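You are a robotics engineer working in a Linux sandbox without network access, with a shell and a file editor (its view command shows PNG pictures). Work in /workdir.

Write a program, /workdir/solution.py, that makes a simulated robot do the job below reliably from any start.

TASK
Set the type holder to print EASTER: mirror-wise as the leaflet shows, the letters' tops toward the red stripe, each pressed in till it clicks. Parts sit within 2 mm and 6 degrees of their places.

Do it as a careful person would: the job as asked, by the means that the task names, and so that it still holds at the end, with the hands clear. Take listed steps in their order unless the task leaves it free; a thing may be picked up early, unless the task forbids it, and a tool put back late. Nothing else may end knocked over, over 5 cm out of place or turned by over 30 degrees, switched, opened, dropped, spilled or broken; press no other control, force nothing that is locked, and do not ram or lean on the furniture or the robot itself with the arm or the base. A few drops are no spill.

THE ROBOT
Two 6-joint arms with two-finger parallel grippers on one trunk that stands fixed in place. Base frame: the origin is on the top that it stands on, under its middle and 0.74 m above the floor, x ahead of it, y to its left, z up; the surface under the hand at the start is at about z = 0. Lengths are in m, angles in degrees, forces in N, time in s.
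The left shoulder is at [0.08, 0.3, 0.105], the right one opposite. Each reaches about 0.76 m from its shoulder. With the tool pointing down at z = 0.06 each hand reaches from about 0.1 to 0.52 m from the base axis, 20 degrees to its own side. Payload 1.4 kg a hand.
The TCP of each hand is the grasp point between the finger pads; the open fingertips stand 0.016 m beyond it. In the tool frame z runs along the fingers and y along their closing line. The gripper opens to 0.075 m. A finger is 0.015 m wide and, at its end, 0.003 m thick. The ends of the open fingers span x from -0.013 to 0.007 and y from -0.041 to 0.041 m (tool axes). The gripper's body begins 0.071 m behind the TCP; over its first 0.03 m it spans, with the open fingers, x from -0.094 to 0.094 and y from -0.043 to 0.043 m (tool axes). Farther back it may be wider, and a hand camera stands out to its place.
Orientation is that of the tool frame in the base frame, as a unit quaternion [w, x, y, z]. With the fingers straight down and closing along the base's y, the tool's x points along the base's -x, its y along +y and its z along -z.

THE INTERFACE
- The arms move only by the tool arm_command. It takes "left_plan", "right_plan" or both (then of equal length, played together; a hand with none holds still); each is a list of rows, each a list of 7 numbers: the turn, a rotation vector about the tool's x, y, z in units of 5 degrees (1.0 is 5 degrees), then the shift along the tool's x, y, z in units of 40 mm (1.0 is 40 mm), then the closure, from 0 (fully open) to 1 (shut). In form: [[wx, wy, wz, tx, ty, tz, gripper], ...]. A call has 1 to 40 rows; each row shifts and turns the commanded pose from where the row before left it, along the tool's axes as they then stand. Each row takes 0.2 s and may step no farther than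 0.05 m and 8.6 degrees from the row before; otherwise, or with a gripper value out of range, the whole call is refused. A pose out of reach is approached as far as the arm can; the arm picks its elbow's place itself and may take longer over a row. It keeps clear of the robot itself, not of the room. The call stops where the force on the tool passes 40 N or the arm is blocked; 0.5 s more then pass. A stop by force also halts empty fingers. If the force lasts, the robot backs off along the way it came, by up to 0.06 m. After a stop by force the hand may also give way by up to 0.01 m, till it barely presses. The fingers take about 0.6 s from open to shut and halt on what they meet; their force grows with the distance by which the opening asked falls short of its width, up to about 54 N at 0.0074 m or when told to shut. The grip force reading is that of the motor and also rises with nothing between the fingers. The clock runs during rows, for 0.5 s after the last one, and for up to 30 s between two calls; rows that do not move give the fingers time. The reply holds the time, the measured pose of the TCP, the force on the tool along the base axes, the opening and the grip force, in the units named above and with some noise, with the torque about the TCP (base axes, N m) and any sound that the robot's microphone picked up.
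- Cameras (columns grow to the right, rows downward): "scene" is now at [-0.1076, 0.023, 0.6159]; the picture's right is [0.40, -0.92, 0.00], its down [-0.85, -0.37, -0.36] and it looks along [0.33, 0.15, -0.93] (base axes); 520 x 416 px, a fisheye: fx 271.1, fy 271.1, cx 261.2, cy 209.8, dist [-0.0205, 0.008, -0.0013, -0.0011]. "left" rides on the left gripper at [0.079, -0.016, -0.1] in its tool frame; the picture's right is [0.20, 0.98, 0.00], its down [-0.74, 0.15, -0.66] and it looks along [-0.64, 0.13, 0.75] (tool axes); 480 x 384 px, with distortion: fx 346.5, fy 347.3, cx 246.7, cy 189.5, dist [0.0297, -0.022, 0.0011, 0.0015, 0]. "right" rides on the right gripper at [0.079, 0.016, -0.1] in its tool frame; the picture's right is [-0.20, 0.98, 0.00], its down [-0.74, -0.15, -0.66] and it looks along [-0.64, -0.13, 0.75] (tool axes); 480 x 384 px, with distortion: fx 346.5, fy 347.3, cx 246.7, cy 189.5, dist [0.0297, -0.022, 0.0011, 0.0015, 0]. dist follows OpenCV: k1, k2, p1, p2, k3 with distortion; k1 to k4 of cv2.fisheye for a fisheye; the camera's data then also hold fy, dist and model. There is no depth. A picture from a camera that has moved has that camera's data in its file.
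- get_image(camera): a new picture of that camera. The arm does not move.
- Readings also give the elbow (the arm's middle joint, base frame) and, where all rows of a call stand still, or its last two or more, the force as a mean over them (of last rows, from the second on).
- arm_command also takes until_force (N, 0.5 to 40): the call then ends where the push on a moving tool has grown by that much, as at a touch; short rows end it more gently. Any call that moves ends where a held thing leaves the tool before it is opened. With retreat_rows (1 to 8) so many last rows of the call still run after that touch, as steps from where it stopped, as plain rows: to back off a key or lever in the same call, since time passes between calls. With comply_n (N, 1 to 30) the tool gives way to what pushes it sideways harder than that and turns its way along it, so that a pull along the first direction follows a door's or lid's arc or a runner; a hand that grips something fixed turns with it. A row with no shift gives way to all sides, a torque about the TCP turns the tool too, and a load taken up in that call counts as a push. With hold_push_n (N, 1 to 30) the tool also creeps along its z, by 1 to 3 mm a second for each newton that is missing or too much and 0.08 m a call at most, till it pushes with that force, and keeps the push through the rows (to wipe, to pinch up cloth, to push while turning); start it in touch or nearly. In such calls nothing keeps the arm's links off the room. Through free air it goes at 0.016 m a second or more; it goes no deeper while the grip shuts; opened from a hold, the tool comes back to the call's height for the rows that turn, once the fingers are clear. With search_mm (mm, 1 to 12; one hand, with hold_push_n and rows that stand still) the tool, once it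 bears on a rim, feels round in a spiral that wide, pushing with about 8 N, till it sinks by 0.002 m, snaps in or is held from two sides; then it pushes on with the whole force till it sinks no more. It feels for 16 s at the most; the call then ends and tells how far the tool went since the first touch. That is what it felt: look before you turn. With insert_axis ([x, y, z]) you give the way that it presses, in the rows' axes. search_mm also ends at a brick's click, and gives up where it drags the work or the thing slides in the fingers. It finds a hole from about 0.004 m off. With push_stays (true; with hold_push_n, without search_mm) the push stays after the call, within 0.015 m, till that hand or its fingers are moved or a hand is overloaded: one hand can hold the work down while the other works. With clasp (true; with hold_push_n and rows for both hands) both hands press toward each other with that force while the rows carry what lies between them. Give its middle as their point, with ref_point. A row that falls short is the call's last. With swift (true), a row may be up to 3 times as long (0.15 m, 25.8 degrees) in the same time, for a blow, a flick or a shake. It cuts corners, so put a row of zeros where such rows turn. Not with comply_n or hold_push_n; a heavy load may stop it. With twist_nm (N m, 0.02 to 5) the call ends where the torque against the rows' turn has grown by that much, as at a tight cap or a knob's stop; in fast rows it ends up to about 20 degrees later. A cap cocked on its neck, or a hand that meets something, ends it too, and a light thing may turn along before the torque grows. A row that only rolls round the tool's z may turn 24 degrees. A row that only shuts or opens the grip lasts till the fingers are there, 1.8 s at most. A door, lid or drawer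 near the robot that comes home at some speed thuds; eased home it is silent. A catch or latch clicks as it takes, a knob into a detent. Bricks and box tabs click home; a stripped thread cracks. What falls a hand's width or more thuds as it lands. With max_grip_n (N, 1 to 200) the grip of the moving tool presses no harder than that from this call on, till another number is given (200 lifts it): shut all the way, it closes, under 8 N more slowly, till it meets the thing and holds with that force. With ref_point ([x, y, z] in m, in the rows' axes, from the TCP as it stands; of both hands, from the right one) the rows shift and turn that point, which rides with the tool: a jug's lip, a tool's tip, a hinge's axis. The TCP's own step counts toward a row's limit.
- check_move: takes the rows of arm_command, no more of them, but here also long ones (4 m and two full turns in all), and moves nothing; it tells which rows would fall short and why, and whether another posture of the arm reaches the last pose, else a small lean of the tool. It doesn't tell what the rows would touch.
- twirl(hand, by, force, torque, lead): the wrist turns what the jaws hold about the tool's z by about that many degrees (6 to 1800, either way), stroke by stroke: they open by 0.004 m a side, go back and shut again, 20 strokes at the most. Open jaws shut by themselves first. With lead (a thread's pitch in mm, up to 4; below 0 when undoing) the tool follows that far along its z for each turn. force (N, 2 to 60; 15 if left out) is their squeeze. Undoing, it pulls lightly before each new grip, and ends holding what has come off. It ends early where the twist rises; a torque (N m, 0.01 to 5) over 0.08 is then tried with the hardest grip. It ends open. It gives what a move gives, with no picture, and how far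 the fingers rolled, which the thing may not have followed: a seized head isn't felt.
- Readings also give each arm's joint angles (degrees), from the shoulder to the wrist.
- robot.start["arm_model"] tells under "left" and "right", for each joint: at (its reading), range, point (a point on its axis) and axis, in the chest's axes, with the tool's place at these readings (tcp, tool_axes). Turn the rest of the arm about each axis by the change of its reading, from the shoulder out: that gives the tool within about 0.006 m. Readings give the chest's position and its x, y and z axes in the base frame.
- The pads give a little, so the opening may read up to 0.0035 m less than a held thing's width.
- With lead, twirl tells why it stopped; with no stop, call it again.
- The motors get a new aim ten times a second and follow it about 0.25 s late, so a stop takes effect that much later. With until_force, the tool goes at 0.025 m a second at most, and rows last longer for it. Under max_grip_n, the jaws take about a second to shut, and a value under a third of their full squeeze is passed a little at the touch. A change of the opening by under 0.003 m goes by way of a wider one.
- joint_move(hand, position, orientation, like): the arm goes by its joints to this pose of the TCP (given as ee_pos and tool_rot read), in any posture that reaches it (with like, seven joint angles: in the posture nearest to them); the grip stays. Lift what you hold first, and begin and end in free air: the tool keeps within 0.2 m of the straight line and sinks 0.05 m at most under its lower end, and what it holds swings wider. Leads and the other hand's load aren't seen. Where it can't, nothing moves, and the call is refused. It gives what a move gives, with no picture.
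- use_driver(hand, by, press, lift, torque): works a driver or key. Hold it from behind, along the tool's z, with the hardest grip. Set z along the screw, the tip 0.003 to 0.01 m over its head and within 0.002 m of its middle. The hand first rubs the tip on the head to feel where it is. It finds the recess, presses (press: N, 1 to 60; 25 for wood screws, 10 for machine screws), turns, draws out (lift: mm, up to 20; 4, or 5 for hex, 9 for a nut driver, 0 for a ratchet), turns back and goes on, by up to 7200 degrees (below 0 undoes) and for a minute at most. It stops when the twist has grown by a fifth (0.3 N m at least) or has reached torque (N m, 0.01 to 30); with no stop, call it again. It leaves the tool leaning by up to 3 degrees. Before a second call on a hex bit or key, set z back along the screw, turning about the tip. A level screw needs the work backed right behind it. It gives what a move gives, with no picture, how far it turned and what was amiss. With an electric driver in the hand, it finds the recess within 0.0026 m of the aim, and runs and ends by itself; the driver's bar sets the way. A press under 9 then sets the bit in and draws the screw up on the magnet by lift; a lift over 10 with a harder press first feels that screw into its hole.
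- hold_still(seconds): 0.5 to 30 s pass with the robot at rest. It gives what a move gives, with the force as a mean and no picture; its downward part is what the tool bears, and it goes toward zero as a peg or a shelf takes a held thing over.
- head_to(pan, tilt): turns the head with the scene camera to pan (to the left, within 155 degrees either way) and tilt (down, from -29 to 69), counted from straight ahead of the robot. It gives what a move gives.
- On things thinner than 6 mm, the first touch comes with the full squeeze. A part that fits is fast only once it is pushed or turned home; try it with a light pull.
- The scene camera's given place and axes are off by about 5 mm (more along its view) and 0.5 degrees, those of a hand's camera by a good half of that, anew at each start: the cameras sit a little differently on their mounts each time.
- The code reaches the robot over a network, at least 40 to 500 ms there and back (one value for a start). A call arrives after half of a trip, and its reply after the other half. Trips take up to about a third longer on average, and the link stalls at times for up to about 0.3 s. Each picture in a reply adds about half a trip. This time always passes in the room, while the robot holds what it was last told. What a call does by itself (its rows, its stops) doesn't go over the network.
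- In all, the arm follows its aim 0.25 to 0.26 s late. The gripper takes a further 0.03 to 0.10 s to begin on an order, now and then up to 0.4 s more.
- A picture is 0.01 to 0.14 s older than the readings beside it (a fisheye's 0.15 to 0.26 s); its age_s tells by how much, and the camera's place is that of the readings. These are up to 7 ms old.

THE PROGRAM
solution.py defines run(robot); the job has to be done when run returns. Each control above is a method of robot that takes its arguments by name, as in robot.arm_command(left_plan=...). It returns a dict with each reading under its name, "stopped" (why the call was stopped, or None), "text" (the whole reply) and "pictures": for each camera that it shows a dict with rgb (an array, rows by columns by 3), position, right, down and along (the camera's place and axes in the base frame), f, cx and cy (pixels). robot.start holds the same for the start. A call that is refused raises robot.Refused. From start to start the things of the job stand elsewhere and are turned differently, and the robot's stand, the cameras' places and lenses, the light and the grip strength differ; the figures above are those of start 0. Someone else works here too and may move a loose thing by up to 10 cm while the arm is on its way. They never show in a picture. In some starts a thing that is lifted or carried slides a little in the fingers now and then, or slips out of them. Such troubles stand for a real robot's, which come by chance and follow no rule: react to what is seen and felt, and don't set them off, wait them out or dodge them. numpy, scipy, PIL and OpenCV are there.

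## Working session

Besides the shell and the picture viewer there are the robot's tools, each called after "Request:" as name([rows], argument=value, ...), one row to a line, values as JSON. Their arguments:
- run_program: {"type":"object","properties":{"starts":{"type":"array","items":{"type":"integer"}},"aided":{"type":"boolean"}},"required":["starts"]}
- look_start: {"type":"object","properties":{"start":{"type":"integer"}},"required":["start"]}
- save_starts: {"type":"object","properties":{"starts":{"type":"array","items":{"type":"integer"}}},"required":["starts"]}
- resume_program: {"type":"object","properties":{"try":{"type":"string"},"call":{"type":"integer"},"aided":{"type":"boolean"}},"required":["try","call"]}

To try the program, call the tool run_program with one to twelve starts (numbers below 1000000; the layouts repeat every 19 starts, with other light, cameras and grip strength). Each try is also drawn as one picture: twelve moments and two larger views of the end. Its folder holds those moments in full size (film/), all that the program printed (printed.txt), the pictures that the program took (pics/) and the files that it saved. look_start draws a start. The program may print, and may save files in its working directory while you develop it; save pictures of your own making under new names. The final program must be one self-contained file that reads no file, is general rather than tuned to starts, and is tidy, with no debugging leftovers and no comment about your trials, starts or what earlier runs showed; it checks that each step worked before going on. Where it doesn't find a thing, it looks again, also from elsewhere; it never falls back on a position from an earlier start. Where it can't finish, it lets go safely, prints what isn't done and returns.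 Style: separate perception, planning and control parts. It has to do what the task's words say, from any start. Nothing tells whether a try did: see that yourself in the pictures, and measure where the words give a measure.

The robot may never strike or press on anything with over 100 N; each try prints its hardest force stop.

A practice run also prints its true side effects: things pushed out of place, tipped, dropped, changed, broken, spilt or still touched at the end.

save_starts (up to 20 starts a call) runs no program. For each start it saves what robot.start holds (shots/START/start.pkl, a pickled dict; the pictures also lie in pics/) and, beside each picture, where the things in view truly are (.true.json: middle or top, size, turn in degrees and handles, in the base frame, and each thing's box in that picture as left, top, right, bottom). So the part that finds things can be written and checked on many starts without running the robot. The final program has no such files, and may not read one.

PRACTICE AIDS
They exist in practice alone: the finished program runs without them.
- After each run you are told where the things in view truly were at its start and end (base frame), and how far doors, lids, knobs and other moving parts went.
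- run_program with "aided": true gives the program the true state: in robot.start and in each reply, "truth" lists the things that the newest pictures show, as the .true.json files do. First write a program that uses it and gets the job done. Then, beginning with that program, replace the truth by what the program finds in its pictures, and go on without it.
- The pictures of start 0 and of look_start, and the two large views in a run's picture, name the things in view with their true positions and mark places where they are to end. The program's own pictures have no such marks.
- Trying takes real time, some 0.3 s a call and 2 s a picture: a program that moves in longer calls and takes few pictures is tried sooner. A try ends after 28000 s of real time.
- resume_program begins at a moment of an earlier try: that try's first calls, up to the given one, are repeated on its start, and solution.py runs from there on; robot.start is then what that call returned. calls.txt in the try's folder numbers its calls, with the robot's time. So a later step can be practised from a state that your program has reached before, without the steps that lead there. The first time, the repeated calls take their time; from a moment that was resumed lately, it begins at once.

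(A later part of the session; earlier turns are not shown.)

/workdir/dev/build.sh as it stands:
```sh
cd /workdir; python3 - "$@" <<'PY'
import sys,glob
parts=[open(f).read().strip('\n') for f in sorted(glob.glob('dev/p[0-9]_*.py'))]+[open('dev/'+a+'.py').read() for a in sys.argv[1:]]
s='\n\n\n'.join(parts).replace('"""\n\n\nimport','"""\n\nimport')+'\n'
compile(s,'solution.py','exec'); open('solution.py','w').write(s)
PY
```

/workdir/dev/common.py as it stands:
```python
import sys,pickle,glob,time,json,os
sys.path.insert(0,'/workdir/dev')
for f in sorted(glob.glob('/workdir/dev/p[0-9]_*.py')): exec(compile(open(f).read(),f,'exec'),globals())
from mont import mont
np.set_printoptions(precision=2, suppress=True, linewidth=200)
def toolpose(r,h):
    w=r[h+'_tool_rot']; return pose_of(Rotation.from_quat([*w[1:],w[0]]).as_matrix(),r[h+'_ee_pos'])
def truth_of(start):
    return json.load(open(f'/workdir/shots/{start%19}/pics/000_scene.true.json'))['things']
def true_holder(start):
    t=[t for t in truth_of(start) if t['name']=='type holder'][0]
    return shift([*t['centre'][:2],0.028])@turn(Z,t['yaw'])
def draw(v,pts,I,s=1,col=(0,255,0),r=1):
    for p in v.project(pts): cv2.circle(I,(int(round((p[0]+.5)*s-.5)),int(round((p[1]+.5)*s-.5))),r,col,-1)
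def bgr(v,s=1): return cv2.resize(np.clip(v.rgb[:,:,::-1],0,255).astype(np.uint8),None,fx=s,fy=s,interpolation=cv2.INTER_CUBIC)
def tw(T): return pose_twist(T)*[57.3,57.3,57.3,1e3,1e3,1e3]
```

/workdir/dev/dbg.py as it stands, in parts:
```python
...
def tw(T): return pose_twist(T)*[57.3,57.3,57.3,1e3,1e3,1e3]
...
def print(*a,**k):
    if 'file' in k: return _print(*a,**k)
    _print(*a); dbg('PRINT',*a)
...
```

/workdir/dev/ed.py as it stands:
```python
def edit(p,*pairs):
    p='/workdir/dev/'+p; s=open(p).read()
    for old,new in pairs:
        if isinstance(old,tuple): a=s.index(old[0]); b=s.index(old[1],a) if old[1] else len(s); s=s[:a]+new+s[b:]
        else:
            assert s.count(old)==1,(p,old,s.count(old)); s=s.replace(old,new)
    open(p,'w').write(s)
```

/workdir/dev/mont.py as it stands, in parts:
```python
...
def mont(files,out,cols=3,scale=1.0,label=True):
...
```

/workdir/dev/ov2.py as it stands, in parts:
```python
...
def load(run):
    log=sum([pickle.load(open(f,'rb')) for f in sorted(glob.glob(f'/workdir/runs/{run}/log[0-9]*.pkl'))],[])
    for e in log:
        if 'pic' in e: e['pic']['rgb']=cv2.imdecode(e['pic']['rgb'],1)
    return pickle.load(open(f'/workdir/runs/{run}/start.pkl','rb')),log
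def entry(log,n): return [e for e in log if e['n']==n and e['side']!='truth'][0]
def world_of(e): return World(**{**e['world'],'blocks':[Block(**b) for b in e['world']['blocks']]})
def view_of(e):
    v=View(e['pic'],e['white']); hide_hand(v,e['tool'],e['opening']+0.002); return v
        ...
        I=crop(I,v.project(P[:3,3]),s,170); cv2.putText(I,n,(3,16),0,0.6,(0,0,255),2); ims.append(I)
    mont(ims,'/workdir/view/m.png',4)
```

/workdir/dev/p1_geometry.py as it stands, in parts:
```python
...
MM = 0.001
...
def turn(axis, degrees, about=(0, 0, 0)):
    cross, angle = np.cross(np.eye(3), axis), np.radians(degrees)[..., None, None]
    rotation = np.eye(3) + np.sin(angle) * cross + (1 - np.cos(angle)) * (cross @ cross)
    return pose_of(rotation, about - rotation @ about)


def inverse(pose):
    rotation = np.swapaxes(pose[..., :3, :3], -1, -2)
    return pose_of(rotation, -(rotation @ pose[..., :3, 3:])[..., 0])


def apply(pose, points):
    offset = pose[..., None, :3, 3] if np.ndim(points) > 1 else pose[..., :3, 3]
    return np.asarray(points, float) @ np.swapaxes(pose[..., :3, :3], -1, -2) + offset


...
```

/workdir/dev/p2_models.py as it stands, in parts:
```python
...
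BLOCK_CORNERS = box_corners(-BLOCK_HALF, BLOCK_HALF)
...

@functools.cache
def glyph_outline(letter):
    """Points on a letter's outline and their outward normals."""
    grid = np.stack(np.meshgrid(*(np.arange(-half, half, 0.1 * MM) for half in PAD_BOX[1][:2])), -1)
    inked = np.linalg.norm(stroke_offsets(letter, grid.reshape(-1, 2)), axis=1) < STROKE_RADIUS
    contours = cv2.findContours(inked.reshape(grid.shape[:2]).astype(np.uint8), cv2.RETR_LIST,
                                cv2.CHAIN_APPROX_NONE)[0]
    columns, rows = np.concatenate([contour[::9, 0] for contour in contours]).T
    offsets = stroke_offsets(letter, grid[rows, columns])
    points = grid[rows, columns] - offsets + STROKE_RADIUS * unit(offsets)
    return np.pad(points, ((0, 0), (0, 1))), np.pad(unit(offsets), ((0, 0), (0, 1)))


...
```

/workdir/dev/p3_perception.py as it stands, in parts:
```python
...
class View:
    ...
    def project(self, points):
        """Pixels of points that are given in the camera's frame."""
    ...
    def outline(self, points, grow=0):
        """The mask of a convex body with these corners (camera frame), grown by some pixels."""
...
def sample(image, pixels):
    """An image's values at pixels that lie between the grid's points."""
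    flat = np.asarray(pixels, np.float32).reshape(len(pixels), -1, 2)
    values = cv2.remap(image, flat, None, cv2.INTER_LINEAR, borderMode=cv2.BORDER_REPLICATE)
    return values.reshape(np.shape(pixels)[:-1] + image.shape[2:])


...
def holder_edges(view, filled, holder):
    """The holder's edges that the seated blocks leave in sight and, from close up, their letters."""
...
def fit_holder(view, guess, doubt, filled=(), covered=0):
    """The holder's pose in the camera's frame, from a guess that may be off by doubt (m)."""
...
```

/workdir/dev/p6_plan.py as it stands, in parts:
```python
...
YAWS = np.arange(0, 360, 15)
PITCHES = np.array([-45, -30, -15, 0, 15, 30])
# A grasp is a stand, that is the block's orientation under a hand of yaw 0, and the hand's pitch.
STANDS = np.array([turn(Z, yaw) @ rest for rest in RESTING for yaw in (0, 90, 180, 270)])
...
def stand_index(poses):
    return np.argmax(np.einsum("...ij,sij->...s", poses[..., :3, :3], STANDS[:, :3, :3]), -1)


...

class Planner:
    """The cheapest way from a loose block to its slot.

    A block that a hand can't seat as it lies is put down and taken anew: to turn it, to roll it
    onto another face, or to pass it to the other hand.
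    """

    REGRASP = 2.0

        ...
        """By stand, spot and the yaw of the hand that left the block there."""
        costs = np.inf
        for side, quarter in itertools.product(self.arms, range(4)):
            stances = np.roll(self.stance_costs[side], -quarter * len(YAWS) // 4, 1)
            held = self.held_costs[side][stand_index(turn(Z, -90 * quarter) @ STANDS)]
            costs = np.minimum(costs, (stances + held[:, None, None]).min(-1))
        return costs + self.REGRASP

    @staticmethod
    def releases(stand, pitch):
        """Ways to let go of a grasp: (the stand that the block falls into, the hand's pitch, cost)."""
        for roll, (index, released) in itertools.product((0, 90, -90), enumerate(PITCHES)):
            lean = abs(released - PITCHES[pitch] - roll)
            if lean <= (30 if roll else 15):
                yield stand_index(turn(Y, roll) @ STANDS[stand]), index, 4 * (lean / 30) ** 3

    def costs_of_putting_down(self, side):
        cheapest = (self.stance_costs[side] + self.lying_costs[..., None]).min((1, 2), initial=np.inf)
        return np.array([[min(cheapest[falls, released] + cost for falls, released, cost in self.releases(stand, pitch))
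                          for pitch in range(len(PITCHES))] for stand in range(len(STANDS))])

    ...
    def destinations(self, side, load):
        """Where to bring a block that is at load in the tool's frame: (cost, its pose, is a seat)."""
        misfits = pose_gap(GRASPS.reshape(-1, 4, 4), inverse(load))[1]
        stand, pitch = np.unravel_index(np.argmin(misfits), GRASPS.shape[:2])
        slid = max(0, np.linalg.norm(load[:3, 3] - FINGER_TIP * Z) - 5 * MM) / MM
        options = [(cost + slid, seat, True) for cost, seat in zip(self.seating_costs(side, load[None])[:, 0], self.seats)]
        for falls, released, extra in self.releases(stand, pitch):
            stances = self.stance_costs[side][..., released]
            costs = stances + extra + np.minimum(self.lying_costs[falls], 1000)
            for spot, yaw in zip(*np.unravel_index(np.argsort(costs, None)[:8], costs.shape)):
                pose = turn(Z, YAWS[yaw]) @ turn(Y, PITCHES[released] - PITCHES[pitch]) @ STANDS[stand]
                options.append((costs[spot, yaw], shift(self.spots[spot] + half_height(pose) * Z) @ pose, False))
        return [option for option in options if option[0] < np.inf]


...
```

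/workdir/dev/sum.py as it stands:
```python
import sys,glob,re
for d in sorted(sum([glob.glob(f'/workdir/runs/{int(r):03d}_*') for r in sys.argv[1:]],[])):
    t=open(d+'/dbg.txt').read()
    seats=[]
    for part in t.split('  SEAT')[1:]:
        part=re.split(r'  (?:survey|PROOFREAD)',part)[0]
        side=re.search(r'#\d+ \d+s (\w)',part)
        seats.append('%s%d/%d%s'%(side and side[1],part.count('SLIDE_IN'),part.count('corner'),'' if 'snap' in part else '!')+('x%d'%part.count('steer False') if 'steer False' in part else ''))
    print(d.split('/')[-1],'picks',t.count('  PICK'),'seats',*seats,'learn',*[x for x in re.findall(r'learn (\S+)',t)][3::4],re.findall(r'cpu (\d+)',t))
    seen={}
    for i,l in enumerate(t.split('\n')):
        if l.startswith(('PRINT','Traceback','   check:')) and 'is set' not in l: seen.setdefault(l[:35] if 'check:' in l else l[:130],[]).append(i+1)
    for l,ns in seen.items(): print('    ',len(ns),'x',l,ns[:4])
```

```bash
cd /workdir/dev; python3 - <<'E'
from ed import edit
edit('p6_plan.py',
("PITCHES = np.array([-45, -30, -15, 0, 15, 30])","PITCHES = np.arange(-45, 31, 7.5)"),
(("    @staticmethod\n    def releases","    def costs_of_putting_down"),""),
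("class Planner:", '''@functools.cache
def releases(stand, pitch):
    """Ways to let go of a grasp: (the stand that the block falls into, the hand's pitch, cost)."""
    ways = []
    for roll, (index, released) in itertools.product((0, 90, -90), enumerate(PITCHES)):
        lean = abs(released - PITCHES[pitch] - roll)
        if lean <= (30 if roll else 15):
            ways.append((stand_index(turn(Y, roll) @ STANDS[stand]), index, 4 * (lean / 30) ** 3))
    return ways


class Planner:'''),
("cost in self.releases(stand, pitch))","cost in releases(stand, pitch))"),
("extra in self.releases(stand, pitch):","extra in releases(stand, pitch):"))
E
cd ..; (timeout 550 python3 dev/t14.py 0 1 2 3 4 5 6 7 8 > /tmp/a.txt 2>&1 &  timeout 550 python3 dev/t14.py 9 10 11 12 13 14 15 16 17 18 > /tmp/b.txt 2>&1; wait); grep -E "NO|picks|Error" /tmp/a.txt /tmp/b.txt | cut -c1-200 | tr '\n' ' '; grep -A7 -E "start (10|17)" /tmp/b.txt
```

```text
/tmp/a.txt:   7 picks 10.2s /tmp/a.txt:   9 picks 26.3s /tmp/a.txt:   7 picks 23.0s /tmp/a.txt:   8 picks 25.0s /tmp/a.txt:   8 picks 19.5s /tmp/a.txt:   6 picks 19.0s /tmp/a.txt:   7 picks 10.9s /tmp/a.txt:   6 picks 9.5s /tmp/a.txt:   7 picks 14.4s /tmp/b.txt:   6 picks 19.0s /tmp/b.txt:   6 picks 20.3s /tmp/b.txt:   7 picks 12.4s /tmp/b.txt:   8 picks 18.4s /tmp/b.txt:   5 picks 11.0s /tmp/b.txt:   6 picks 17.3s /tmp/b.txt:   7 picks 13.1s /tmp/b.txt:   6 picks 14.0s /tmp/b.txt:   10 picks 18.7s /tmp/b.txt:   6 picks 20.0s start 10
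   E r(0.35,0.02 y137 p0)>SEAT(0.32,-0.24 y0 p0)
   A r(0.25,-0.09 y54 p-7)>SEAT(0.32,-0.21 y-90 p-7)
   S r(0.39,-0.06 y-43 p0)>SEAT(0.32,-0.18 y90 p0)
   T r(0.15,-0.31 y-38 p22)>SEAT(0.32,-0.15 y90 p22)
   E l(0.22,0.11 y43 p-23)>SEAT(0.32,-0.12 y-90 p-23)
   R r(0.35,0.07 y-59 p0)>SEAT(0.32,-0.10 y90 p0)
   6 picks 20.3s
--
start 17
   E r(0.35,-0.07 y96 p7)>SEAT(0.21,-0.19 y-90 p7)
   A r(0.35,-0.24 y-32 p-15)>SEAT(0.21,-0.16 y90 p-15)
   S r(0.10,-0.04 y164 p-15)>(0.18,0.04 y15 p-8) l(0.19,0.04 y15 p30)>(0.17,0.05 y-45 p-45) r(0.18,0.04 y135 p0)>SEAT(0.21,-0.13 y90 p0)
   T r(0.28,-0.12 y31 p0)>(0.30,-0.12 y-75 p0) r(0.30,-0.12 y105 p0)>SEAT(0.21,-0.11 y90 p0)
   E l(0.11,0.07 y-116 p-23)>SEAT(0.21,-0.07 y-90 p-23)
   R l(0.12,0.01 y-61 p0)>(0.18,0.04 y0 p0) r(0.18,0.04 y0 p0)>SEAT(0.21,-0.05 y90 p0)
   10 picks 18.7s
```

```bash
cd /workdir; sh dev/build.sh dbg
```

```text
(no output)
```

Request:
run_program(starts=[48,24,25,28,30,31,32,33,34,35,37])

```text
start 48: the program ran to its end; ended at 618 s after 335 calls; force stops 0; side effects: none; picture: runs/015_start48/film.png
truly, at the start (base frame, m): letter e block middle [0.352, 0.018, 0.02], turned 47.0 degrees; letter a block middle [0.248, -0.084, 0.02], turned 54.0 degrees; letter s block middle [0.386, -0.063, 0.02], turned -43.0 degrees; letter t block middle [0.142, -0.309, 0.014], turned 142.0 degrees; letter e block middle [0.228, 0.118, 0.018], turned 43.0 degrees; letter r block middle [0.346, 0.075, 0.02], turned 121.0 degrees; letter y block middle [0.39, -0.385, 0.02], turned -90.0 degrees; letter p block middle [0.295, -0.32, 0.02], turned -90.0 degrees; project board middle [0.34, -0.17, 0.003], turned -90.0 degrees; type holder middle [0.315, -0.17, 0.017], turned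 -90.0 degrees; letter stamp leaflet middle [0.582, -0.158, 0.133], turned -93.0 degrees
truly, at the end (base frame, m): letter e block middle [0.315, -0.238, 0.034], turned -90.0 degrees; letter a block middle [0.316, -0.211, 0.034], turned -90.0 degrees; letter s block middle [0.316, -0.184, 0.034], turned -90.0 degrees; letter t block middle [0.316, -0.157, 0.034], turned -90.0 degrees; letter e block middle [0.316, -0.13, 0.034], turned -90.0 degrees; letter r block middle [0.316, -0.103, 0.034], turned -91.0 degrees; egg-shaped soap middle [0.27, 0.49, 0.009], turned -170.0 degrees; letter p block middle [0.295, -0.32, 0.02], turned -90.0 degrees; letter y block middle [0.39, -0.385, 0.02], turned -90.0 degrees; type holder middle [0.316, -0.17, 0.017], turned -90.0 degrees; project board middle [0.34, -0.17, 0.003], turned -90.0 degrees
Setback with the T: the T can't be brought anywhere
Setback with the T: the right arm finds no way aside
Setback with the E: the E is not where it was
EASTER is set: each letter clicked in and was seen in its slot.

start 24: the program ran to its end; ended at 574 s after 325 calls; force stops 0; side effects: none; picture: runs/015_start24/film.png
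truly, at the start (base frame, m): letter e block middle [0.243, -0.095, 0.02], turned -160.0 degrees; letter a block middle [0.272, -0.367, 0.02], turned 89.0 degrees; letter s block middle [0.428, 0.137, 0.02], turned 28.0 degrees; letter t block middle [0.345, -0.263, 0.02], turned -81.0 degrees; letter e block middle [0.376, -0.133, 0.02], turned -48.0 degrees; letter r block middle [0.337, 0.142, 0.02], turned 81.0 degrees; letter y block middle [0.39, -0.335, 0.02], turned -90.0 degrees; letter p block middle [0.295, -0.27, 0.02], turned -90.0 degrees; project board middle [0.34, -0.12, 0.003], turned -90.0 degrees; type holder middle [0.315, -0.12, 0.017], turned -90.0 degrees; egg-shaped soap middle [0.27, 0.54, 0.009], turned -170.0 degrees; letter stamp leaflet middle [0.618, -0.075, 0.133], turned -87.0 degrees
truly, at the end (base frame, m): letter e block middle [0.316, -0.079, 0.034], turned -90.0 degrees; letter a block middle [0.315, -0.16, 0.034], turned -90.0 degrees; letter s block middle [0.316, -0.133, 0.034], turned -91.0 degrees; letter t block middle [0.316, -0.106, 0.034], turned -91.0 degrees; letter e block middle [0.315, -0.187, 0.034], turned -91.0 degrees; letter r block middle [0.316, -0.052, 0.034], turned -91.0 degrees; egg-shaped soap middle [0.27, 0.54, 0.009], turned -170.0 degrees; letter p block middle [0.295, -0.27, 0.02], turned -90.0 degrees; letter y block middle [0.39, -0.335, 0.02], turned -90.0 degrees; type holder middle [0.316, -0.12, 0.017], turned -91.0 degrees; project board middle [0.34, -0.12, 0.003], turned -90.0 degrees; masking tape middle [0.57, -0.68, 0.013], turned 110.0 degrees
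EASTER is set: each letter clicked in and was seen in its slot.

start 25: the program ran to its end; ended at 447 s after 261 calls; force stops 0; side effects: none; picture: runs/015_start25/film.png
truly, at the start (base frame, m): letter e block middle [0.183, 0.086, 0.02], turned -60.0 degrees; letter a block middle [0.342, -0.149, 0.02], turned -16.0 degrees; letter s block middle [0.358, 0.039, 0.02], turned -160.0 degrees; letter t block middle [0.182, -0.164, 0.02], turned 148.0 degrees; letter e block middle [0.28, 0.116, 0.02], turned 126.0 degrees; letter r block middle [0.172, -0.044, 0.02], turned 129.0 degrees; letter y block middle [0.34, -0.235, 0.02], turned -90.0 degrees; letter p block middle [0.245, -0.17, 0.02], turned -90.0 degrees; letter stamp leaflet middle [0.556, -0.08, 0.133], turned -88.0 degrees; glue bottle middle [0.63, -0.5, 0.088], turned -110.0 degrees; project board middle [0.29, -0.02, 0.003], turned -90.0 degrees; type holder middle [0.265, -0.02, 0.017], turned -90.0 degrees; masking tape middle [0.52, -0.58, 0.013], turned 110.0 degrees; egg-shaped soap middle [0.22, 0.64, 0.009], turned -170.0 degrees
truly, at the end (base frame, m): letter e block middle [0.266, 0.02, 0.034], turned -90.0 degrees; letter a block middle [0.266, -0.061, 0.034], turned -90.0 degrees; letter s block middle [0.266, -0.034, 0.034], turned -89.0 degrees; letter t block middle [0.266, -0.007, 0.034], turned -90.0 degrees; letter e block middle [0.266, -0.088, 0.034], turned -90.0 degrees; letter r block middle [0.266, 0.047, 0.034], turned -90.0 degrees; letter y block middle [0.34, -0.235, 0.02], turned -90.0 degrees; letter p block middle [0.245, -0.17, 0.02], turned -90.0 degrees; masking tape middle [0.52, -0.58, 0.013], turned 110.0 degrees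; glue bottle middle [0.63, -0.5, 0.088], turned -110.0 degrees; type holder middle [0.266, -0.02, 0.017], turned -90.0 degrees; project board middle [0.29, -0.02, 0.003], turned -90.0 degrees
EASTER is set: each letter clicked in and was seen in its slot.

start 28: the program ran to its end; ended at 642 s after 288 calls; force stops 0; side effects: none; picture: runs/015_start28/film.png
truly, at the start (base frame, m): letter e block middle [0.233, -0.194, 0.02], turned 173.0 degrees; letter a block middle [0.205, -0.297, 0.017], turned 121.0 degrees; letter s block middle [0.435, -0.188, 0.02], turned 87.0 degrees; letter e block middle [0.431, 0.04, 0.02], turned -137.0 degrees; letter r block middle [0.28, -0.005, 0.02], turned -8.0 degrees; project board middle [0.34, -0.22, 0.003], turned -90.0 degrees; type holder middle [0.315, -0.22, 0.017], turned -90.0 degrees; letter p block middle [0.295, -0.37, 0.02], turned -90.0 degrees; letter y block middle [0.39, -0.435, 0.02], turned -90.0 degrees; letter stamp leaflet middle [0.575, -0.28, 0.133], turned -91.0 degrees
truly, at the end (base frame, m): letter e block middle [0.314, -0.288, 0.034], turned -90.0 degrees; letter a block middle [0.314, -0.261, 0.034], turned -91.0 degrees; letter s block middle [0.314, -0.234, 0.034], turned 89.0 degrees; letter t block middle [0.315, -0.207, 0.034], turned -91.0 degrees; letter e block middle [0.315, -0.18, 0.034], turned -90.0 degrees; letter r block middle [0.315, -0.153, 0.034], turned -91.0 degrees; egg-shaped soap middle [0.27, 0.44, 0.009], turned -170.0 degrees; letter p block middle [0.295, -0.37, 0.02], turned -90.0 degrees; letter y block middle [0.39, -0.435, 0.02], turned -90.0 degrees; type holder middle [0.314, -0.22, 0.017], turned -91.0 degrees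; project board middle [0.34, -0.22, 0.003], turned -90.0 degrees; letter stamp leaflet middle [0.575, -0.28, 0.133], turned -91.0 degrees
Setback with the E: the holder is not where it was
Setback with the E: the holder is not where it was
EASTER is set: each letter clicked in and was seen in its slot.

start 30: the program ran to its end; ended at 443 s after 252 calls; force stops 0; side effects: none; picture: runs/015_start30/film.png
truly, at the start (base frame, m): letter e block middle [0.349, -0.068, 0.02], turned 102.0 degrees; letter a block middle [0.276, -0.185, 0.02], turned -67.0 degrees; letter s block middle [0.273, -0.008, 0.02], turned -16.0 degrees; letter t block middle [0.122, -0.098, 0.02], turned 138.0 degrees; letter e block middle [0.339, 0.075, 0.02], turned -35.0 degrees; letter r block middle [0.187, -0.001, 0.02], turned 103.0 degrees; letter stamp leaflet middle [0.493, -0.251, 0.133], turned -93.0 degrees; project board middle [0.24, -0.17, 0.003], turned -90.0 degrees; type holder middle [0.215, -0.17, 0.017], turned -90.0 degrees; letter y block middle [0.29, -0.385, 0.02], turned -90.0 degrees; letter p block middle [0.195, -0.32, 0.02], turned -90.0 degrees; egg-shaped soap middle [0.17, 0.49, 0.009], turned -170.0 degrees
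truly, at the end (base frame, m): letter e block middle [0.215, -0.237, 0.034], turned -90.0 degrees; letter a block middle [0.215, -0.21, 0.034], turned -90.0 degrees; letter s block middle [0.215, -0.183, 0.034], turned -91.0 degrees; letter t block middle [0.215, -0.156, 0.034], turned -90.0 degrees; letter e block middle [0.215, -0.129, 0.034], turned -91.0 degrees; letter r block middle [0.215, -0.102, 0.034], turned -91.0 degrees; letter y block middle [0.29, -0.385, 0.02], turned -90.0 degrees; letter p block middle [0.195, -0.32, 0.02], turned -90.0 degrees; type holder middle [0.215, -0.17, 0.017], turned -90.0 degrees; project board middle [0.24, -0.17, 0.003], turned -90.0 degrees; letter stamp leaflet middle [0.493, -0.251, 0.133], turned -93.0 degrees; masking tape middle [0.47, -0.73, 0.013], turned 110.0 degrees; glue bottle middle [0.58, -0.65, 0.088], turned -110.0 degrees
EASTER is set: each letter clicked in and was seen in its slot.

start 31: the program ran to its end; ended at 623 s after 355 calls; force stops 0; side effects: none; picture: runs/015_start31/film.png
truly, at the start (base frame, m): letter e block middle [0.433, -0.11, 0.02], turned -51.0 degrees; letter a block middle [0.173, 0.099, 0.014], turned 92.0 degrees; letter s block middle [0.225, 0.139, 0.02], turned 35.0 degrees; letter t block middle [0.444, 0.14, 0.02], turned -70.0 degrees; letter e block middle [0.247, -0.118, 0.02], turned -149.0 degrees; letter r block middle [0.414, 0.308, 0.02], turned 170.0 degrees; letter y block middle [0.39, -0.185, 0.02], turned -90.0 degrees; letter p block middle [0.295, -0.12, 0.02], turned -90.0 degrees; project board middle [0.34, 0.03, 0.003], turned -90.0 degrees; type holder middle [0.315, 0.03, 0.017], turned -90.0 degrees;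 masking tape middle [0.57, -0.53, 0.013], turned 110.0 degrees; glue bottle middle [0.68, -0.45, 0.088], turned -110.0 degrees; letter stamp leaflet middle [0.591, -0.003, 0.133], turned -93.0 degrees; egg-shaped soap middle [0.27, 0.69, 0.009], turned -170.0 degrees
truly, at the end (base frame, m): letter e block middle [0.315, 0.071, 0.034], turned -90.0 degrees; letter a block middle [0.314, -0.01, 0.034], turned -90.0 degrees; letter s block middle [0.315, 0.017, 0.034], turned 90.0 degrees; letter t block middle [0.315, 0.044, 0.034], turned -90.0 degrees; letter e block middle [0.314, -0.037, 0.034], turned -90.0 degrees; letter r block middle [0.315, 0.098, 0.034], turned -90.0 degrees; letter y block middle [0.39, -0.185, 0.02], turned -90.0 degrees; letter p block middle [0.295, -0.12, 0.02], turned -90.0 degrees; masking tape middle [0.57, -0.53, 0.013], turned 110.0 degrees; type holder middle [0.315, 0.03, 0.017], turned -90.0 degrees
EASTER is set: each letter clicked in and was seen in its slot.

start 32: the program ran to its end; ended at 661 s after 292 calls; force stops 0; side effects: none; picture: runs/015_start32/film.png
truly, at the start (base frame, m): letter e block middle [0.185, -0.132, 0.02], turned -50.0 degrees; letter a block middle [0.156, -0.226, 0.017], turned -127.0 degrees; letter s block middle [0.384, -0.174, 0.02], turned -137.0 degrees; letter e block middle [0.353, -0.091, 0.02], turned 126.0 degrees; letter r block middle [0.185, 0.072, 0.02], turned -153.0 degrees; letter y block middle [0.34, -0.385, 0.02], turned -90.0 degrees; letter p block middle [0.245, -0.32, 0.02], turned -90.0 degrees; letter stamp leaflet middle [0.559, -0.186, 0.133], turned -97.0 degrees; project board middle [0.29, -0.17, 0.003], turned -90.0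 degrees; type holder middle [0.265, -0.17, 0.017], turned -90.0 degrees; egg-shaped soap middle [0.22, 0.49, 0.009], turned -170.0 degrees; glue bottle middle [0.63, -0.65, 0.088], turned -110.0 degrees
truly, at the end (base frame, m): letter e block middle [0.265, -0.237, 0.034], turned -90.0 degrees; letter a block middle [0.265, -0.21, 0.034], turned -90.0 degrees; letter s block middle [0.265, -0.183, 0.034], turned -90.0 degrees; letter t block middle [0.265, -0.156, 0.034], turned -90.0 degrees; letter e block middle [0.266, -0.129, 0.034], turned -90.0 degrees; letter r block middle [0.266, -0.102, 0.034], turned -90.0 degrees; egg-shaped soap middle [0.22, 0.49, 0.009], turned -170.0 degrees; letter y block middle [0.34, -0.385, 0.02], turned -90.0 degrees; letter p block middle [0.245, -0.32, 0.02], turned -90.0 degrees; type holder middle [0.265, -0.17, 0.017], turned -90.0 degrees; project board middle [0.29, -0.17, 0.003], turned -90.0 degrees; letter stamp leaflet middle [0.559, -0.186, 0.133], turned -97.0 degrees; masking tape middle [0.52, -0.73, 0.013], turned 110.0 degrees
EASTER is set: each letter clicked in and was seen in its slot.

start 33: the program ran to its end; ended at 595 s after 285 calls; force stops 0; side effects: none; picture: runs/015_start33/film.png
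truly, at the start (base frame, m): letter e block middle [0.439, -0.242, 0.02], turned -41.0 degrees; letter a block middle [0.418, -0.174, 0.02], turned 45.0 degrees; letter s block middle [0.305, 0.103, 0.02], turned 73.0 degrees; letter t block middle [0.378, -0.083, 0.02], turned 154.0 degrees; letter e block middle [0.388, -0.229, 0.02], turned -59.0 degrees; letter r block middle [0.433, 0.01, 0.02], turned 158.0 degrees; letter y block middle [0.39, -0.385, 0.02], turned -90.0 degrees; letter p block middle [0.295, -0.32, 0.02], turned -90.0 degrees; project board middle [0.34, -0.17, 0.003], turned -90.0 degrees; type holder middle [0.315, -0.17, 0.017], turned -90.0 degrees; letter stamp leaflet middle [0.6, -0.084, 0.133], turned -85.0 degrees
truly, at the end (base frame, m): letter e block middle [0.316, -0.129, 0.034], turned -91.0 degrees; letter a block middle [0.315, -0.21, 0.034], turned -91.0 degrees; letter s block middle [0.315, -0.183, 0.034], turned 90.0 degrees; letter t block middle [0.316, -0.156, 0.034], turned -91.0 degrees; letter e block middle [0.315, -0.237, 0.034], turned -91.0 degrees; letter r block middle [0.317, -0.102, 0.034], turned -90.0 degrees; egg-shaped soap middle [0.27, 0.49, 0.009], turned -170.0 degrees; letter p block middle [0.295, -0.32, 0.02], turned -90.0 degrees; letter y block middle [0.39, -0.385, 0.02], turned -90.0 degrees; type holder middle [0.316, -0.169, 0.017], turned -91.0 degrees; project board middle [0.34, -0.17, 0.003], turned -90.0 degrees
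EASTER is set: each letter clicked in and was seen in its slot.

start 34: the program ran to its end; ended at 552 s after 311 calls; force stops 0; side effects: none; picture: runs/015_start34/film.png
truly, at the start (base frame, m): letter e block middle [0.394, 0.152, 0.014], turned 144.0 degrees; letter s block middle [0.185, -0.174, 0.02], turned 68.0 degrees; letter t block middle [0.345, -0.2, 0.02], turned -19.0 degrees; letter e block middle [0.078, -0.15, 0.014], turned -26.0 degrees; letter r block middle [0.389, -0.126, 0.02], turned 170.0 degrees; letter y block middle [0.34, -0.385, 0.02], turned -90.0 degrees; letter p block middle [0.245, -0.32, 0.02], turned -90.0 degrees; project board middle [0.29, -0.17, 0.003], turned -90.0 degrees; type holder middle [0.265, -0.17, 0.017], turned -90.0 degrees; letter stamp leaflet middle [0.553, -0.072, 0.133], turned -88.0 degrees; egg-shaped soap middle [0.22, 0.49, 0.009], turned -170.0 degrees; glue bottle middle [0.63, -0.65, 0.088], turned -110.0 degrees
truly, at the end (base frame, m): letter e block middle [0.265, -0.128, 0.034], turned -91.0 degrees; letter a block middle [0.264, -0.209, 0.034], turned -90.0 degrees; letter s block middle [0.264, -0.182, 0.034], turned 89.0 degrees; letter t block middle [0.265, -0.155, 0.034], turned -91.0 degrees; letter e block middle [0.263, -0.236, 0.034], turned -91.0 degrees; letter r block middle [0.266, -0.101, 0.034], turned -91.0 degrees; egg-shaped soap middle [0.22, 0.49, 0.009], turned -170.0 degrees; letter p block middle [0.245, -0.32, 0.02], turned -90.0 degrees; letter y block middle [0.34, -0.385, 0.02], turned -90.0 degrees; type holder middle [0.265, -0.169, 0.017], turned -91.0 degrees; project board middle [0.29, -0.17, 0.003], turned -90.0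 degrees; masking tape middle [0.52, -0.73, 0.013], turned 110.0 degrees
EASTER is set: each letter clicked in and was seen in its slot.

start 35: the program ran to its end; ended at 519 s after 266 calls; force stops 0; side effects: none; picture: runs/015_start35/film.png
truly, at the start (base frame, m): letter e block middle [0.352, 0.04, 0.02], turned -82.0 degrees; letter a block middle [0.349, -0.113, 0.02], turned -75.0 degrees; letter s block middle [0.353, -0.299, 0.02], turned 120.0 degrees; letter t block middle [0.382, -0.225, 0.02], turned 131.0 degrees; letter e block middle [0.207, -0.188, 0.02], turned -85.0 degrees; letter r block middle [0.205, 0.104, 0.014], turned 2.0 degrees; letter stamp leaflet middle [0.553, -0.227, 0.133], turned -85.0 degrees; project board middle [0.29, -0.22, 0.003], turned -90.0 degrees; letter y block middle [0.34, -0.435, 0.02], turned -90.0 degrees; type holder middle [0.265, -0.22, 0.017], turned -90.0 degrees; letter p block middle [0.245, -0.37, 0.02], turned -90.0 degrees
truly, at the end (base frame, m): letter e block middle [0.265, -0.179, 0.034], turned -91.0 degrees; letter a block middle [0.264, -0.26, 0.034], turned -91.0 degrees; letter s block middle [0.264, -0.233, 0.034], turned -91.0 degrees; letter t block middle [0.265, -0.206, 0.034], turned -91.0 degrees; letter e block middle [0.263, -0.287, 0.034], turned -91.0 degrees; letter r block middle [0.266, -0.152, 0.034], turned -91.0 degrees; egg-shaped soap middle [0.22, 0.44, 0.009], turned -170.0 degrees; letter p block middle [0.245, -0.37, 0.02], turned -90.0 degrees; letter y block middle [0.34, -0.435, 0.02], turned -90.0 degrees; type holder middle [0.265, -0.219, 0.017], turned -91.0 degrees; project board middle [0.29, -0.22, 0.003], turned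 -90.0 degrees; letter stamp leaflet middle [0.553, -0.227, 0.133], turned -85.0 degrees
Setback with the E: the holder is not where it was
EASTER is set: each letter clicked in and was seen in its slot.

start 37: the program ran to its end; ended at 472 s after 253 calls; force stops 0; side effects: none; picture: runs/015_start37/film.png
truly, at the start (base frame, m): letter e block middle [0.204, 0.159, 0.014], turned 7.0 degrees; letter a block middle [0.377, -0.064, 0.02], turned 77.0 degrees; letter s block middle [0.241, -0.155, 0.02], turned -96.0 degrees; letter t block middle [0.377, -0.274, 0.02], turned -126.0 degrees; letter e block middle [0.24, -0.254, 0.02], turned 126.0 degrees; letter r block middle [0.239, -0.043, 0.02], turned -136.0 degrees; letter y block middle [0.39, -0.385, 0.02], turned -90.0 degrees; letter p block middle [0.295, -0.32, 0.02], turned -90.0 degrees; project board middle [0.34, -0.17, 0.003], turned -90.0 degrees; type holder middle [0.315, -0.17, 0.017], turned -90.0 degrees; letter stamp leaflet middle [0.597, -0.047, 0.133], turned -90.0 degrees
truly, at the end (base frame, m): letter e block middle [0.315, -0.129, 0.034], turned -91.0 degrees; letter a block middle [0.314, -0.21, 0.034], turned -91.0 degrees; letter s block middle [0.314, -0.183, 0.034], turned -91.0 degrees; letter t block middle [0.315, -0.156, 0.034], turned -91.0 degrees; letter e block middle [0.313, -0.237, 0.034], turned -91.0 degrees; letter r block middle [0.316, -0.102, 0.034], turned -91.0 degrees; egg-shaped soap middle [0.27, 0.49, 0.009], turned -170.0 degrees; letter p block middle [0.295, -0.32, 0.02], turned -90.0 degrees; letter y block middle [0.39, -0.385, 0.02], turned -90.0 degrees; type holder middle [0.315, -0.169, 0.017], turned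 -91.0 degrees; project board middle [0.34, -0.17, 0.003], turned -90.0 degrees
EASTER is set: each letter clicked in and was seen in its slot.
```

```bash
cd /workdir; python3 dev/sum.py 15
```

```text
015_start24 picks 8 seats r1/2 r1/3 l1/3 r1/3 r1/2 r2/5 learn 1.06 0.84 ['112']
015_start25 picks 7 seats r1/3 r1/3 r1/3 r1/2 r1/3 r1/3 learn 0.66 ['75']
015_start28 picks 7 seats r1/2 r1/3 r1/2 r1/3 r1/1! r1/0! r1/3 r1/3 learn 0.59 ['118']
     2 x PRINT Setback with the E: the holder is not where it was [262, 289]
015_start30 picks 7 seats r1/3 r1/2 r1/2 r1/2 r1/4 r1/2 learn 0.51 ['72']
015_start31 picks 10 seats r1/3 r1/3 r1/3 r1/2 r1/3 l1/1 learn 0.84 0.78 ['110']
015_start32 picks 7 seats r1/2 r1/2 r1/2 r1/2 r1/2 r2/3 learn 0.66 0.64 ['97']
     3 x    check: right hand would fall sho [86, 88, 90]
015_start33 picks 8 seats r1/2 r1/3 r1/3 r1/2 r1/3 r1/2 learn 0.78 ['105']
015_start34 picks 8 seats r1/2 r1/2 r1/2 r1/3 r1/2 r3/3 learn 0.77 0.86 ['92']
     1 x    check: right hand would fall sho [29]
015_start35 picks 6 seats r1/3 r1/3 r1/2 r1/2 r0/0! r1/2 r2/4 learn 0.39 ['85']
     1 x PRINT Setback with the E: the holder is not where it was [255]
015_start37 picks 6 seats r1/2 r1/3 r1/3 r1/3 r1/3 r1/2 learn 0.61 ['97']
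015_start48 picks 9 seats r1/3 r1/3 r1/2 r1/3 r1/3 r1/3 learn 0.64 0.83 ['114']
     11 x    check: right hand would fall sho [224, 226, 228, 230]
     1 x PRINT Setback with the T: the T can't be brought anywhere [244]
     1 x PRINT Setback with the T: the right arm finds no way aside [248]
     1 x PRINT Setback with the E: the E is not where it was [324]
```

```bash
cd /workdir; sed -n 205,262p runs/015_start48/dbg.txt | cut -c1-300; echo; sed -n 240,292p runs/015_start28/dbg.txt | cut -c1-200; echo; sed -n 240,258p runs/015_start35/dbg.txt | cut -c1-200
```

```text
   learn 0.83
    #142 262s l 14  (162,-215,90 y-105 p-30) F [0.0, 1.3, -0.1] gap 74.9 
    #143 263s l 2  (161,-215,87 y-105 p-30) F [0.3, -1.1, 0.5] gap 74.9 
   travel left (161,-216,85 y-105 p-30) True [-0.1 -0.1 -0.1 -0.5  0.2 -1.6]
   #144 seen T+2.29[  -0.6   -0.5  143.   149.2 -309.5   12.1]
  PICK T 3
    #146 276s l 40  (215,455,118 y45 p0) F [0.3, -0.3, 0.7] gap 74.9 
   travel left (216,456,120 y45 p0) True [ 0.1  0.3 -0.1  0.9  0.6  2.3]
    #148 280s r 12  (154,-314,61 y-37 p22) F [-0.2, 0.3, -0.6] gap 42.1 
   travel right (154,-313,59 y-37 p22) True [-0.1 -0.2 -0.  -0.3 -0.1 -1.8]
   #149 follow T ('1.50', np.True_) [ 0.1 -1.2  0.5  6.1  3.   2. ]
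    #150 281s r 2 {'until_force': 12} (149,-313,60 y-37 p23) F [0.4, 1.1, -0.3] gap 42.1 
   #151 follow T ('1.50', np.True_) [-0.2  0.3 -0.2  0.1 -0.   0.9]
    #152 284s r 5 {'until_force': 12} (147,-311,31 y-37 p23) F [0.3, -0.3, -0.3] gap 42.1 
   #153 follow T ('1.50', np.True_) [ 0.7  0.3  0.2  0.7 -0.1  0.6]
    #154 286s r 2  (147,-311,31 y-37 p23) F [0.6, 0.5, 0.3] gap 27.0 
    #155 287s r 5  (145,-310,62 y-37 p23) F [0.4, 0.0, -0.6] gap 27.0 
  DELIVER 3
   #156 follow T ('1.47', np.True_) [-0.1  0.1 -0.1 -0.1 -0.3  0.2]
   check: right hand would fall short: row 2 (row 2: the arm would meet the robot's body; short by 0.019 m and 0.0 degrees; another posture of the arm reaches the last pose)
   travel right (321,-149,80 y90 p23) False
   check: right hand would fall short: row 2, 8, 9, 10, 11, 12, 13, 14, 15, 16, 17, 18, 19, 20, 21, 22, 23, 24, 25, 26, 27, 28, 29, 30, 31, 33, 34, 35 (row 2: the arm would meet the robot's body; short by 0.019 m and 0.0 degrees; another posture of the arm reaches the last pose)
   travel right (257,-158,68 y150 p16) False
   check: right hand would fall short: row 2 (row 2: the arm would meet the robot's body; short by 0.019 m and 0.0 degrees; another posture of the arm reaches the last pose)
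   travel right (184,-240,62 y0 p16) False
   check: right hand would fall short: row 2 (row 2: the arm would meet the robot's body; short by 0.019 m and 0.0 degrees; another posture of the arm reaches the last pose)
   travel right (184,-241,62 y-15 p16) False
   check: right hand would fall short: row 2 (row 2: the arm would meet the robot's body; short by 0.019 m and 0.0 degrees; another posture of the arm reaches the last pose)
   travel right (183,-242,62 y-30 p16) False
   check: right hand would fall short: row 2 (row 2: the arm would meet the robot's body; short by 0.019 m and 0.0 degrees; another posture of the arm reaches the last pose)
   travel right (183,-243,62 y-45 p16) False
   check: right hand would fall short: row 2 (row 2: the arm would meet the robot's body; short by 0.019 m and 0.0 degrees; another posture of the arm reaches the last pose)
   travel right (183,-283,62 y-45 p16) False
   check: right hand would fall short: row 2, 9, 10, 11, 12, 13, 14, 15, 16, 17, 18, 19, 20, 21, 22, 23, 24, 25, 26, 27, 29, 30 (row 2: the arm would meet the robot's body; short by 0.019 m and 0.0 degrees; another posture of the arm reaches the last pose)
   travel right (178,-197,62 y120 p16) False
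   check: right hand would fall short: row 2, 10, 11, 12, 13, 14, 15, 16, 17, 18, 19 (row 2: the arm would meet the robot's body; short by 0.019 m and 0.0 degrees; another posture of the arm reaches the last pose)
   travel right (179,-197,62 y105 p16) False
   check: right hand would fall short: row 2, 8, 9, 10, 11, 12, 13, 14, 15, 16, 17, 18, 19, 20, 21, 22, 23, 24, 25, 26, 27, 28, 29, 30, 31, 32, 34, 35, 36 (row 2: the arm would meet the robot's body; short by 0.019 m and 0.0 degrees; another posture of the arm reaches the last pose)
   travel right (255,-157,66 y150 p23) False
PRINT Setback with the T: the T can't be brought anywhere
   check: right hand would fall short: row 2 (row 2: the arm would meet the robot's body; short by 0.019 m and 0.0 degrees; another posture of the arm reaches the last pose)
   travel right (216,-455,120 y-45 p0) False
    #168 295s r 5  (146,-312,90 y-37 p24) F [1.1, -0.1, -0.2] gap 27.0  right hand out of reach, approached as far as the arm can: row 4 (row 4: the arm would meet the robot's body; short by 0.003 m and 0.0 degrees)
PRINT Setback with the T: the right arm finds no way aside
    #170 298s r 12  (215,-455,122 y-45 p0) F [-0.1, 0.7, 0.0] gap 27.0 
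   travel right (216,-455,120 y-45 p0) True [-0.4 -0.2  0.   1.   0.  -2.3]
   #171 holder 0.80 270 True
  survey [ -89.7  320.9 -167.9] True True R(269,488) E(229,115) Y(396,-382) P(298,-317) R(344,74) T(272,-521)
  DELIVER 3
   #173 follow T ('1.48', np.True_) [ 0.2  0.  -0.2  0.   0.   0.1]
    #175 312s r 32  (257,-237,65 y135 p16) F [-0.2, 0.4, -0.7] gap 27.0 
   travel right (257,-237,68 y135 p16) True [-0.3  0.   0.4 -1.5  0.3  2.6]
  PUT_DOWN  
   #176 follow T ('1.37', np.True_) [-1.2 -0.1  0.1  0.3 -0.5  1.3]
   #176 seen
    #177 314s r 4 {'until_force': 12} (258,-236,43 y135 p16) F [0.0, 0.9, -0.4] gap 27.0 
    #178 316s r 11 {'until_force': 4} (258,-237,40 y135 p16) F [0.1, 0.4, -0.4] gap 27.0 stopped in row 7 (right hand): the force on the tool changed by as much as was asked; the commanded pose now l
    #179 318s r 2  (258,-237,40 y135 p16) F [-0.5, 0.8, 0.5] gap 41.1 

    #163 375s r 15  (320,-181,81 y89 p-15) F [0.4, 0.3, -0.4] gap 27.1 
   travel right (319,-180,80 y89 p-15) True [ 0.2  0.2 -0.1  0.1 -0.6 -0.7]
  SEAT  4 
    #164 376s r 3 {'until_force': 12} (320,-181,82 y90 p-22) F [-0.7, -0.8, 0.2] gap 27.1 
   #165 follow E ('1.40', np.True_) [ 0.3  0.6 -0.  -0.2  0.1 -0. ]
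   #165 holder 0.88 167 True
   block [-7.   8.  -0.1  0.2 -0.6 33.9] load [ 0.8 -0.2 15.3] face 1.00
   steer True
    #166 379s r 3 {'until_force': 12} (320,-180,65 y90 p-21) F [-0.7, -0.7, 0.6] gap 27.1 
   #167 holder 0.78 126 True
   block [-7.1  6.7  0.   0.2  0.6 16.9] load [ 0.8 -0.2 15.3] face 1.00
    #168 382s r 2 {'until_force': 12} (319,-179,63 y91 p-21) F [1.0, 0.5, -0.4] gap 27.1 
   #169 holder 0.76 119 True
   block [-7.   6.7  0.4 -0.2 -0.1 14.9] load [ 0.8 -0.2 15.3] face 1.00
   steer True
  SLIDE_IN [1. 1.]
    #170 385s r 10 {'hold_push_n': 1.5} (319,-179,56 y91 p-21) F [-0.2, -0.8, 1.7] gap 27.1 
   #171 holder 0.81 116 True
   block [-6.9  7.   0.4 -0.4  0.1  8.9] load [ 0.8 -0.2 15.3] face 1.00
   corner [-2.3 -1.6  6.1]
    #172 389s r 8 {'hold_push_n': 1.5} (321,-182,54 y91 p-22) F [-0.4, 0.4, 2.5] gap 27.1 
   #173 holder 0.57 93 False
PRINT Setback with the E: the holder is not where it was
    #175 396s r 27  (220,-458,116 y-44 p0) F [0.4, 0.3, 0.8] gap 27.1 
    #176 398s r 2  (216,-455,119 y-45 p0) F [0.8, -1.1, -0.5] gap 27.1 
   travel right (216,-456,120 y-45 p0) True [ 0.1  0.4 -0.1  0.5  0.8  0.6]
   #177 holder 0.80 207 True
  survey [ -91.5  318.3 -217.9] True True E(266,-523) R(277,450) Y(395,-435) P(298,-370) R(284,3) E(266,541) E(306,586)
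  DELIVER 4
   #179 follow E ('1.37', np.True_) [-0.6 -1.3  0.6  1.4 -0.3  0.7]
    #181 413s r 26  (320,-182,81 y88 p-16) F [-0.2, -1.2, 0.3] gap 27.1 
   travel right (319,-179,80 y88 p-16) True [ 0.3  0.   0.4  2.5 -0.5 -1.6]
  SEAT  4 
    #182 414s r 3 {'until_force': 12} (320,-180,82 y89 p-22) F [0.3, -0.1, 0.1] gap 27.1 
   #183 follow E ('1.40', np.True_) [ 0.8  1.2 -0.5 -1.2  0.3 -0.6]
   #183 holder 0.90 174 True
   block [-5.9  8.2 -0.8 -1.2 -0.3 34.4] load [ 0.9 -0.2 15.2] face 1.00
    #184 416s r 2 {'until_force': 12} (319,-180,82 y90 p-21) F [-1.2, -0.5, 0.1] gap 27.1 
   #185 follow E ('1.40', np.True_) [-0.1 -0.1 -0.2 -0.3  0.  -0.2]
   #185 holder 0.89 170 True
   block [-7.5  7.4 -0.1  0.  -1.4 34.3] load [ 0.7 -0.3 15.5] face 1.00
   steer True
    #186 419s r 3 {'until_force': 12} (320,-180,63 y91 p-21) F [0.8, -0.1, 0.1] gap 27.1 
   #187 holder 0.77 122 True
   block [-7.1  6.4  0.6 -0.2 -0.  14.7] load [ 0.7 -0.3 15.5] face 1.00
   steer True
  SLIDE_IN [1. 1.]
    #188 423s r 10 {'hold_push_n': 1.5} (320,-179,56 y91 p-21) F [0.5, 0.2, 2.2] gap 27.1 
   #189 holder 0.61 88 False
PRINT Setback with the E: the holder is not where it was
    #191 431s r 27  (217,-457,119 y-45 p0) F [1.1, -0.2, 0.0] gap 27.1 
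   travel right (216,-456,120 y-45 p0) True [ 0.3 -0.1 -0.4 -1.7  0.2  1.2]
   #192 holder 0.81 208 True

   #165 follow E ('1.39', np.True_) [ 0.2  1.1  0.2 -0.1 -0.2 -0.1]
    #167 338s r 15  (267,-180,84 y89 p-7) F [-0.5, -1.0, -0.2] gap 26.9 
   travel right (268,-181,81 y89 p-7) True [ 0.4 -0.7 -0.  -1.1  1.1 -3. ]
  SEAT  4 
    #168 340s r 3 {'until_force': 12} (268,-182,81 y90 p-13) F [-0.1, -0.9, -0.5] gap 26.9 
   #169 follow E ('1.35', np.True_) [-0.8  0.2  0.2  0.2 -0.2  0.3]
   #169 holder 0.78 143 True
   block [ -7.1   5.3  -0.3 -16.   -3.4  31.8] load [ 0.7  0.1 15.4] face 1.00
    #170 342s r 3 {'until_force': 12} (272,-197,84 y91 p-15) F [0.4, 0.1, 0.8] gap 26.9 
   #171 follow E ('1.32', np.True_) [ 0.6 -1.1  0.   0.4  0.1  0.1]
   #171 holder 0.62 120 True
   block [-6.3  7.6  0.8 -7.6  0.6 34.3] load [ 1.1 -0.  15.3] face 1.00
    #172 344s r 2 {'until_force': 12} (270,-203,84 y90 p-15) F [0.5, 1.1, 0.5] gap 26.9 
   #173 follow E ('1.30', np.True_) [ 0.2 -0.3 -0.1 -0.   0.1 -0.1]
   #173 holder 0.62 119 False
PRINT Setback with the E: the holder is not where it was
    #175 351s r 26  (217,-457,119 y-45 p0) F [-0.2, 1.0, 0.0] gap 26.9 
   travel right (215,-455,120 y-45 p0) True [-0.1 -0.  -0.2 -1.8  0.1  1.3]
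   #176 holder 0.88 229 True
```

```bash
cd /workdir; cat > dev/ovh.py <<'E'
from ov2 import *
ims=[]; s=2
for a in sys.argv[1:]:
    run,n=a.split(':'); st,log=load(run); e=entry(log,int(n)); v=view_of(e); I=bgr(v,s); w=world_of(e)
    covered=v.outline(apply(e['load']['pose'],BLOCK_CORNERS),4) if e['load'] else 0
    G=inverse(e['camera'])@w.holder
    f=fit_holder(v,G,6*MM,w.filled,covered); print(a,round(f.support,2),f.count,tw(inverse(G)@f.pose))
    for P,c in ((G,(255,0,0)),(f.pose,(0,255,0))):
        ed=holder_edges(v,w.filled,P); pts=apply(P,ed.points); ok=sample(v.hidden|covered,v.project(pts))==0
        draw(v,pts[ok],I,s,c)
    cv2.putText(I,a,(3,16),0,0.6,(0,0,255),2); ims.append(I)
mont(ims,'/workdir/view/m.png',2)
E
cd dev; python3 ovh.py 015_start35:169 015_start35:171 015_start28:171 015_start28:173
```

```text
015_start35:169 0.78 143 [-0.66  1.7   0.75 14.12  2.11 -0.63]
015_start35:171 0.63 122 [-1.09  0.08  0.2   7.98 -0.4   0.88]
015_start28:171 0.81 116 [ 0.3  -0.05 -0.03  0.1  -0.34 -0.47]
015_start28:173 0.57 93 [ 0.87  0.08 -0.23 -6.65  0.57 -0.69]
```

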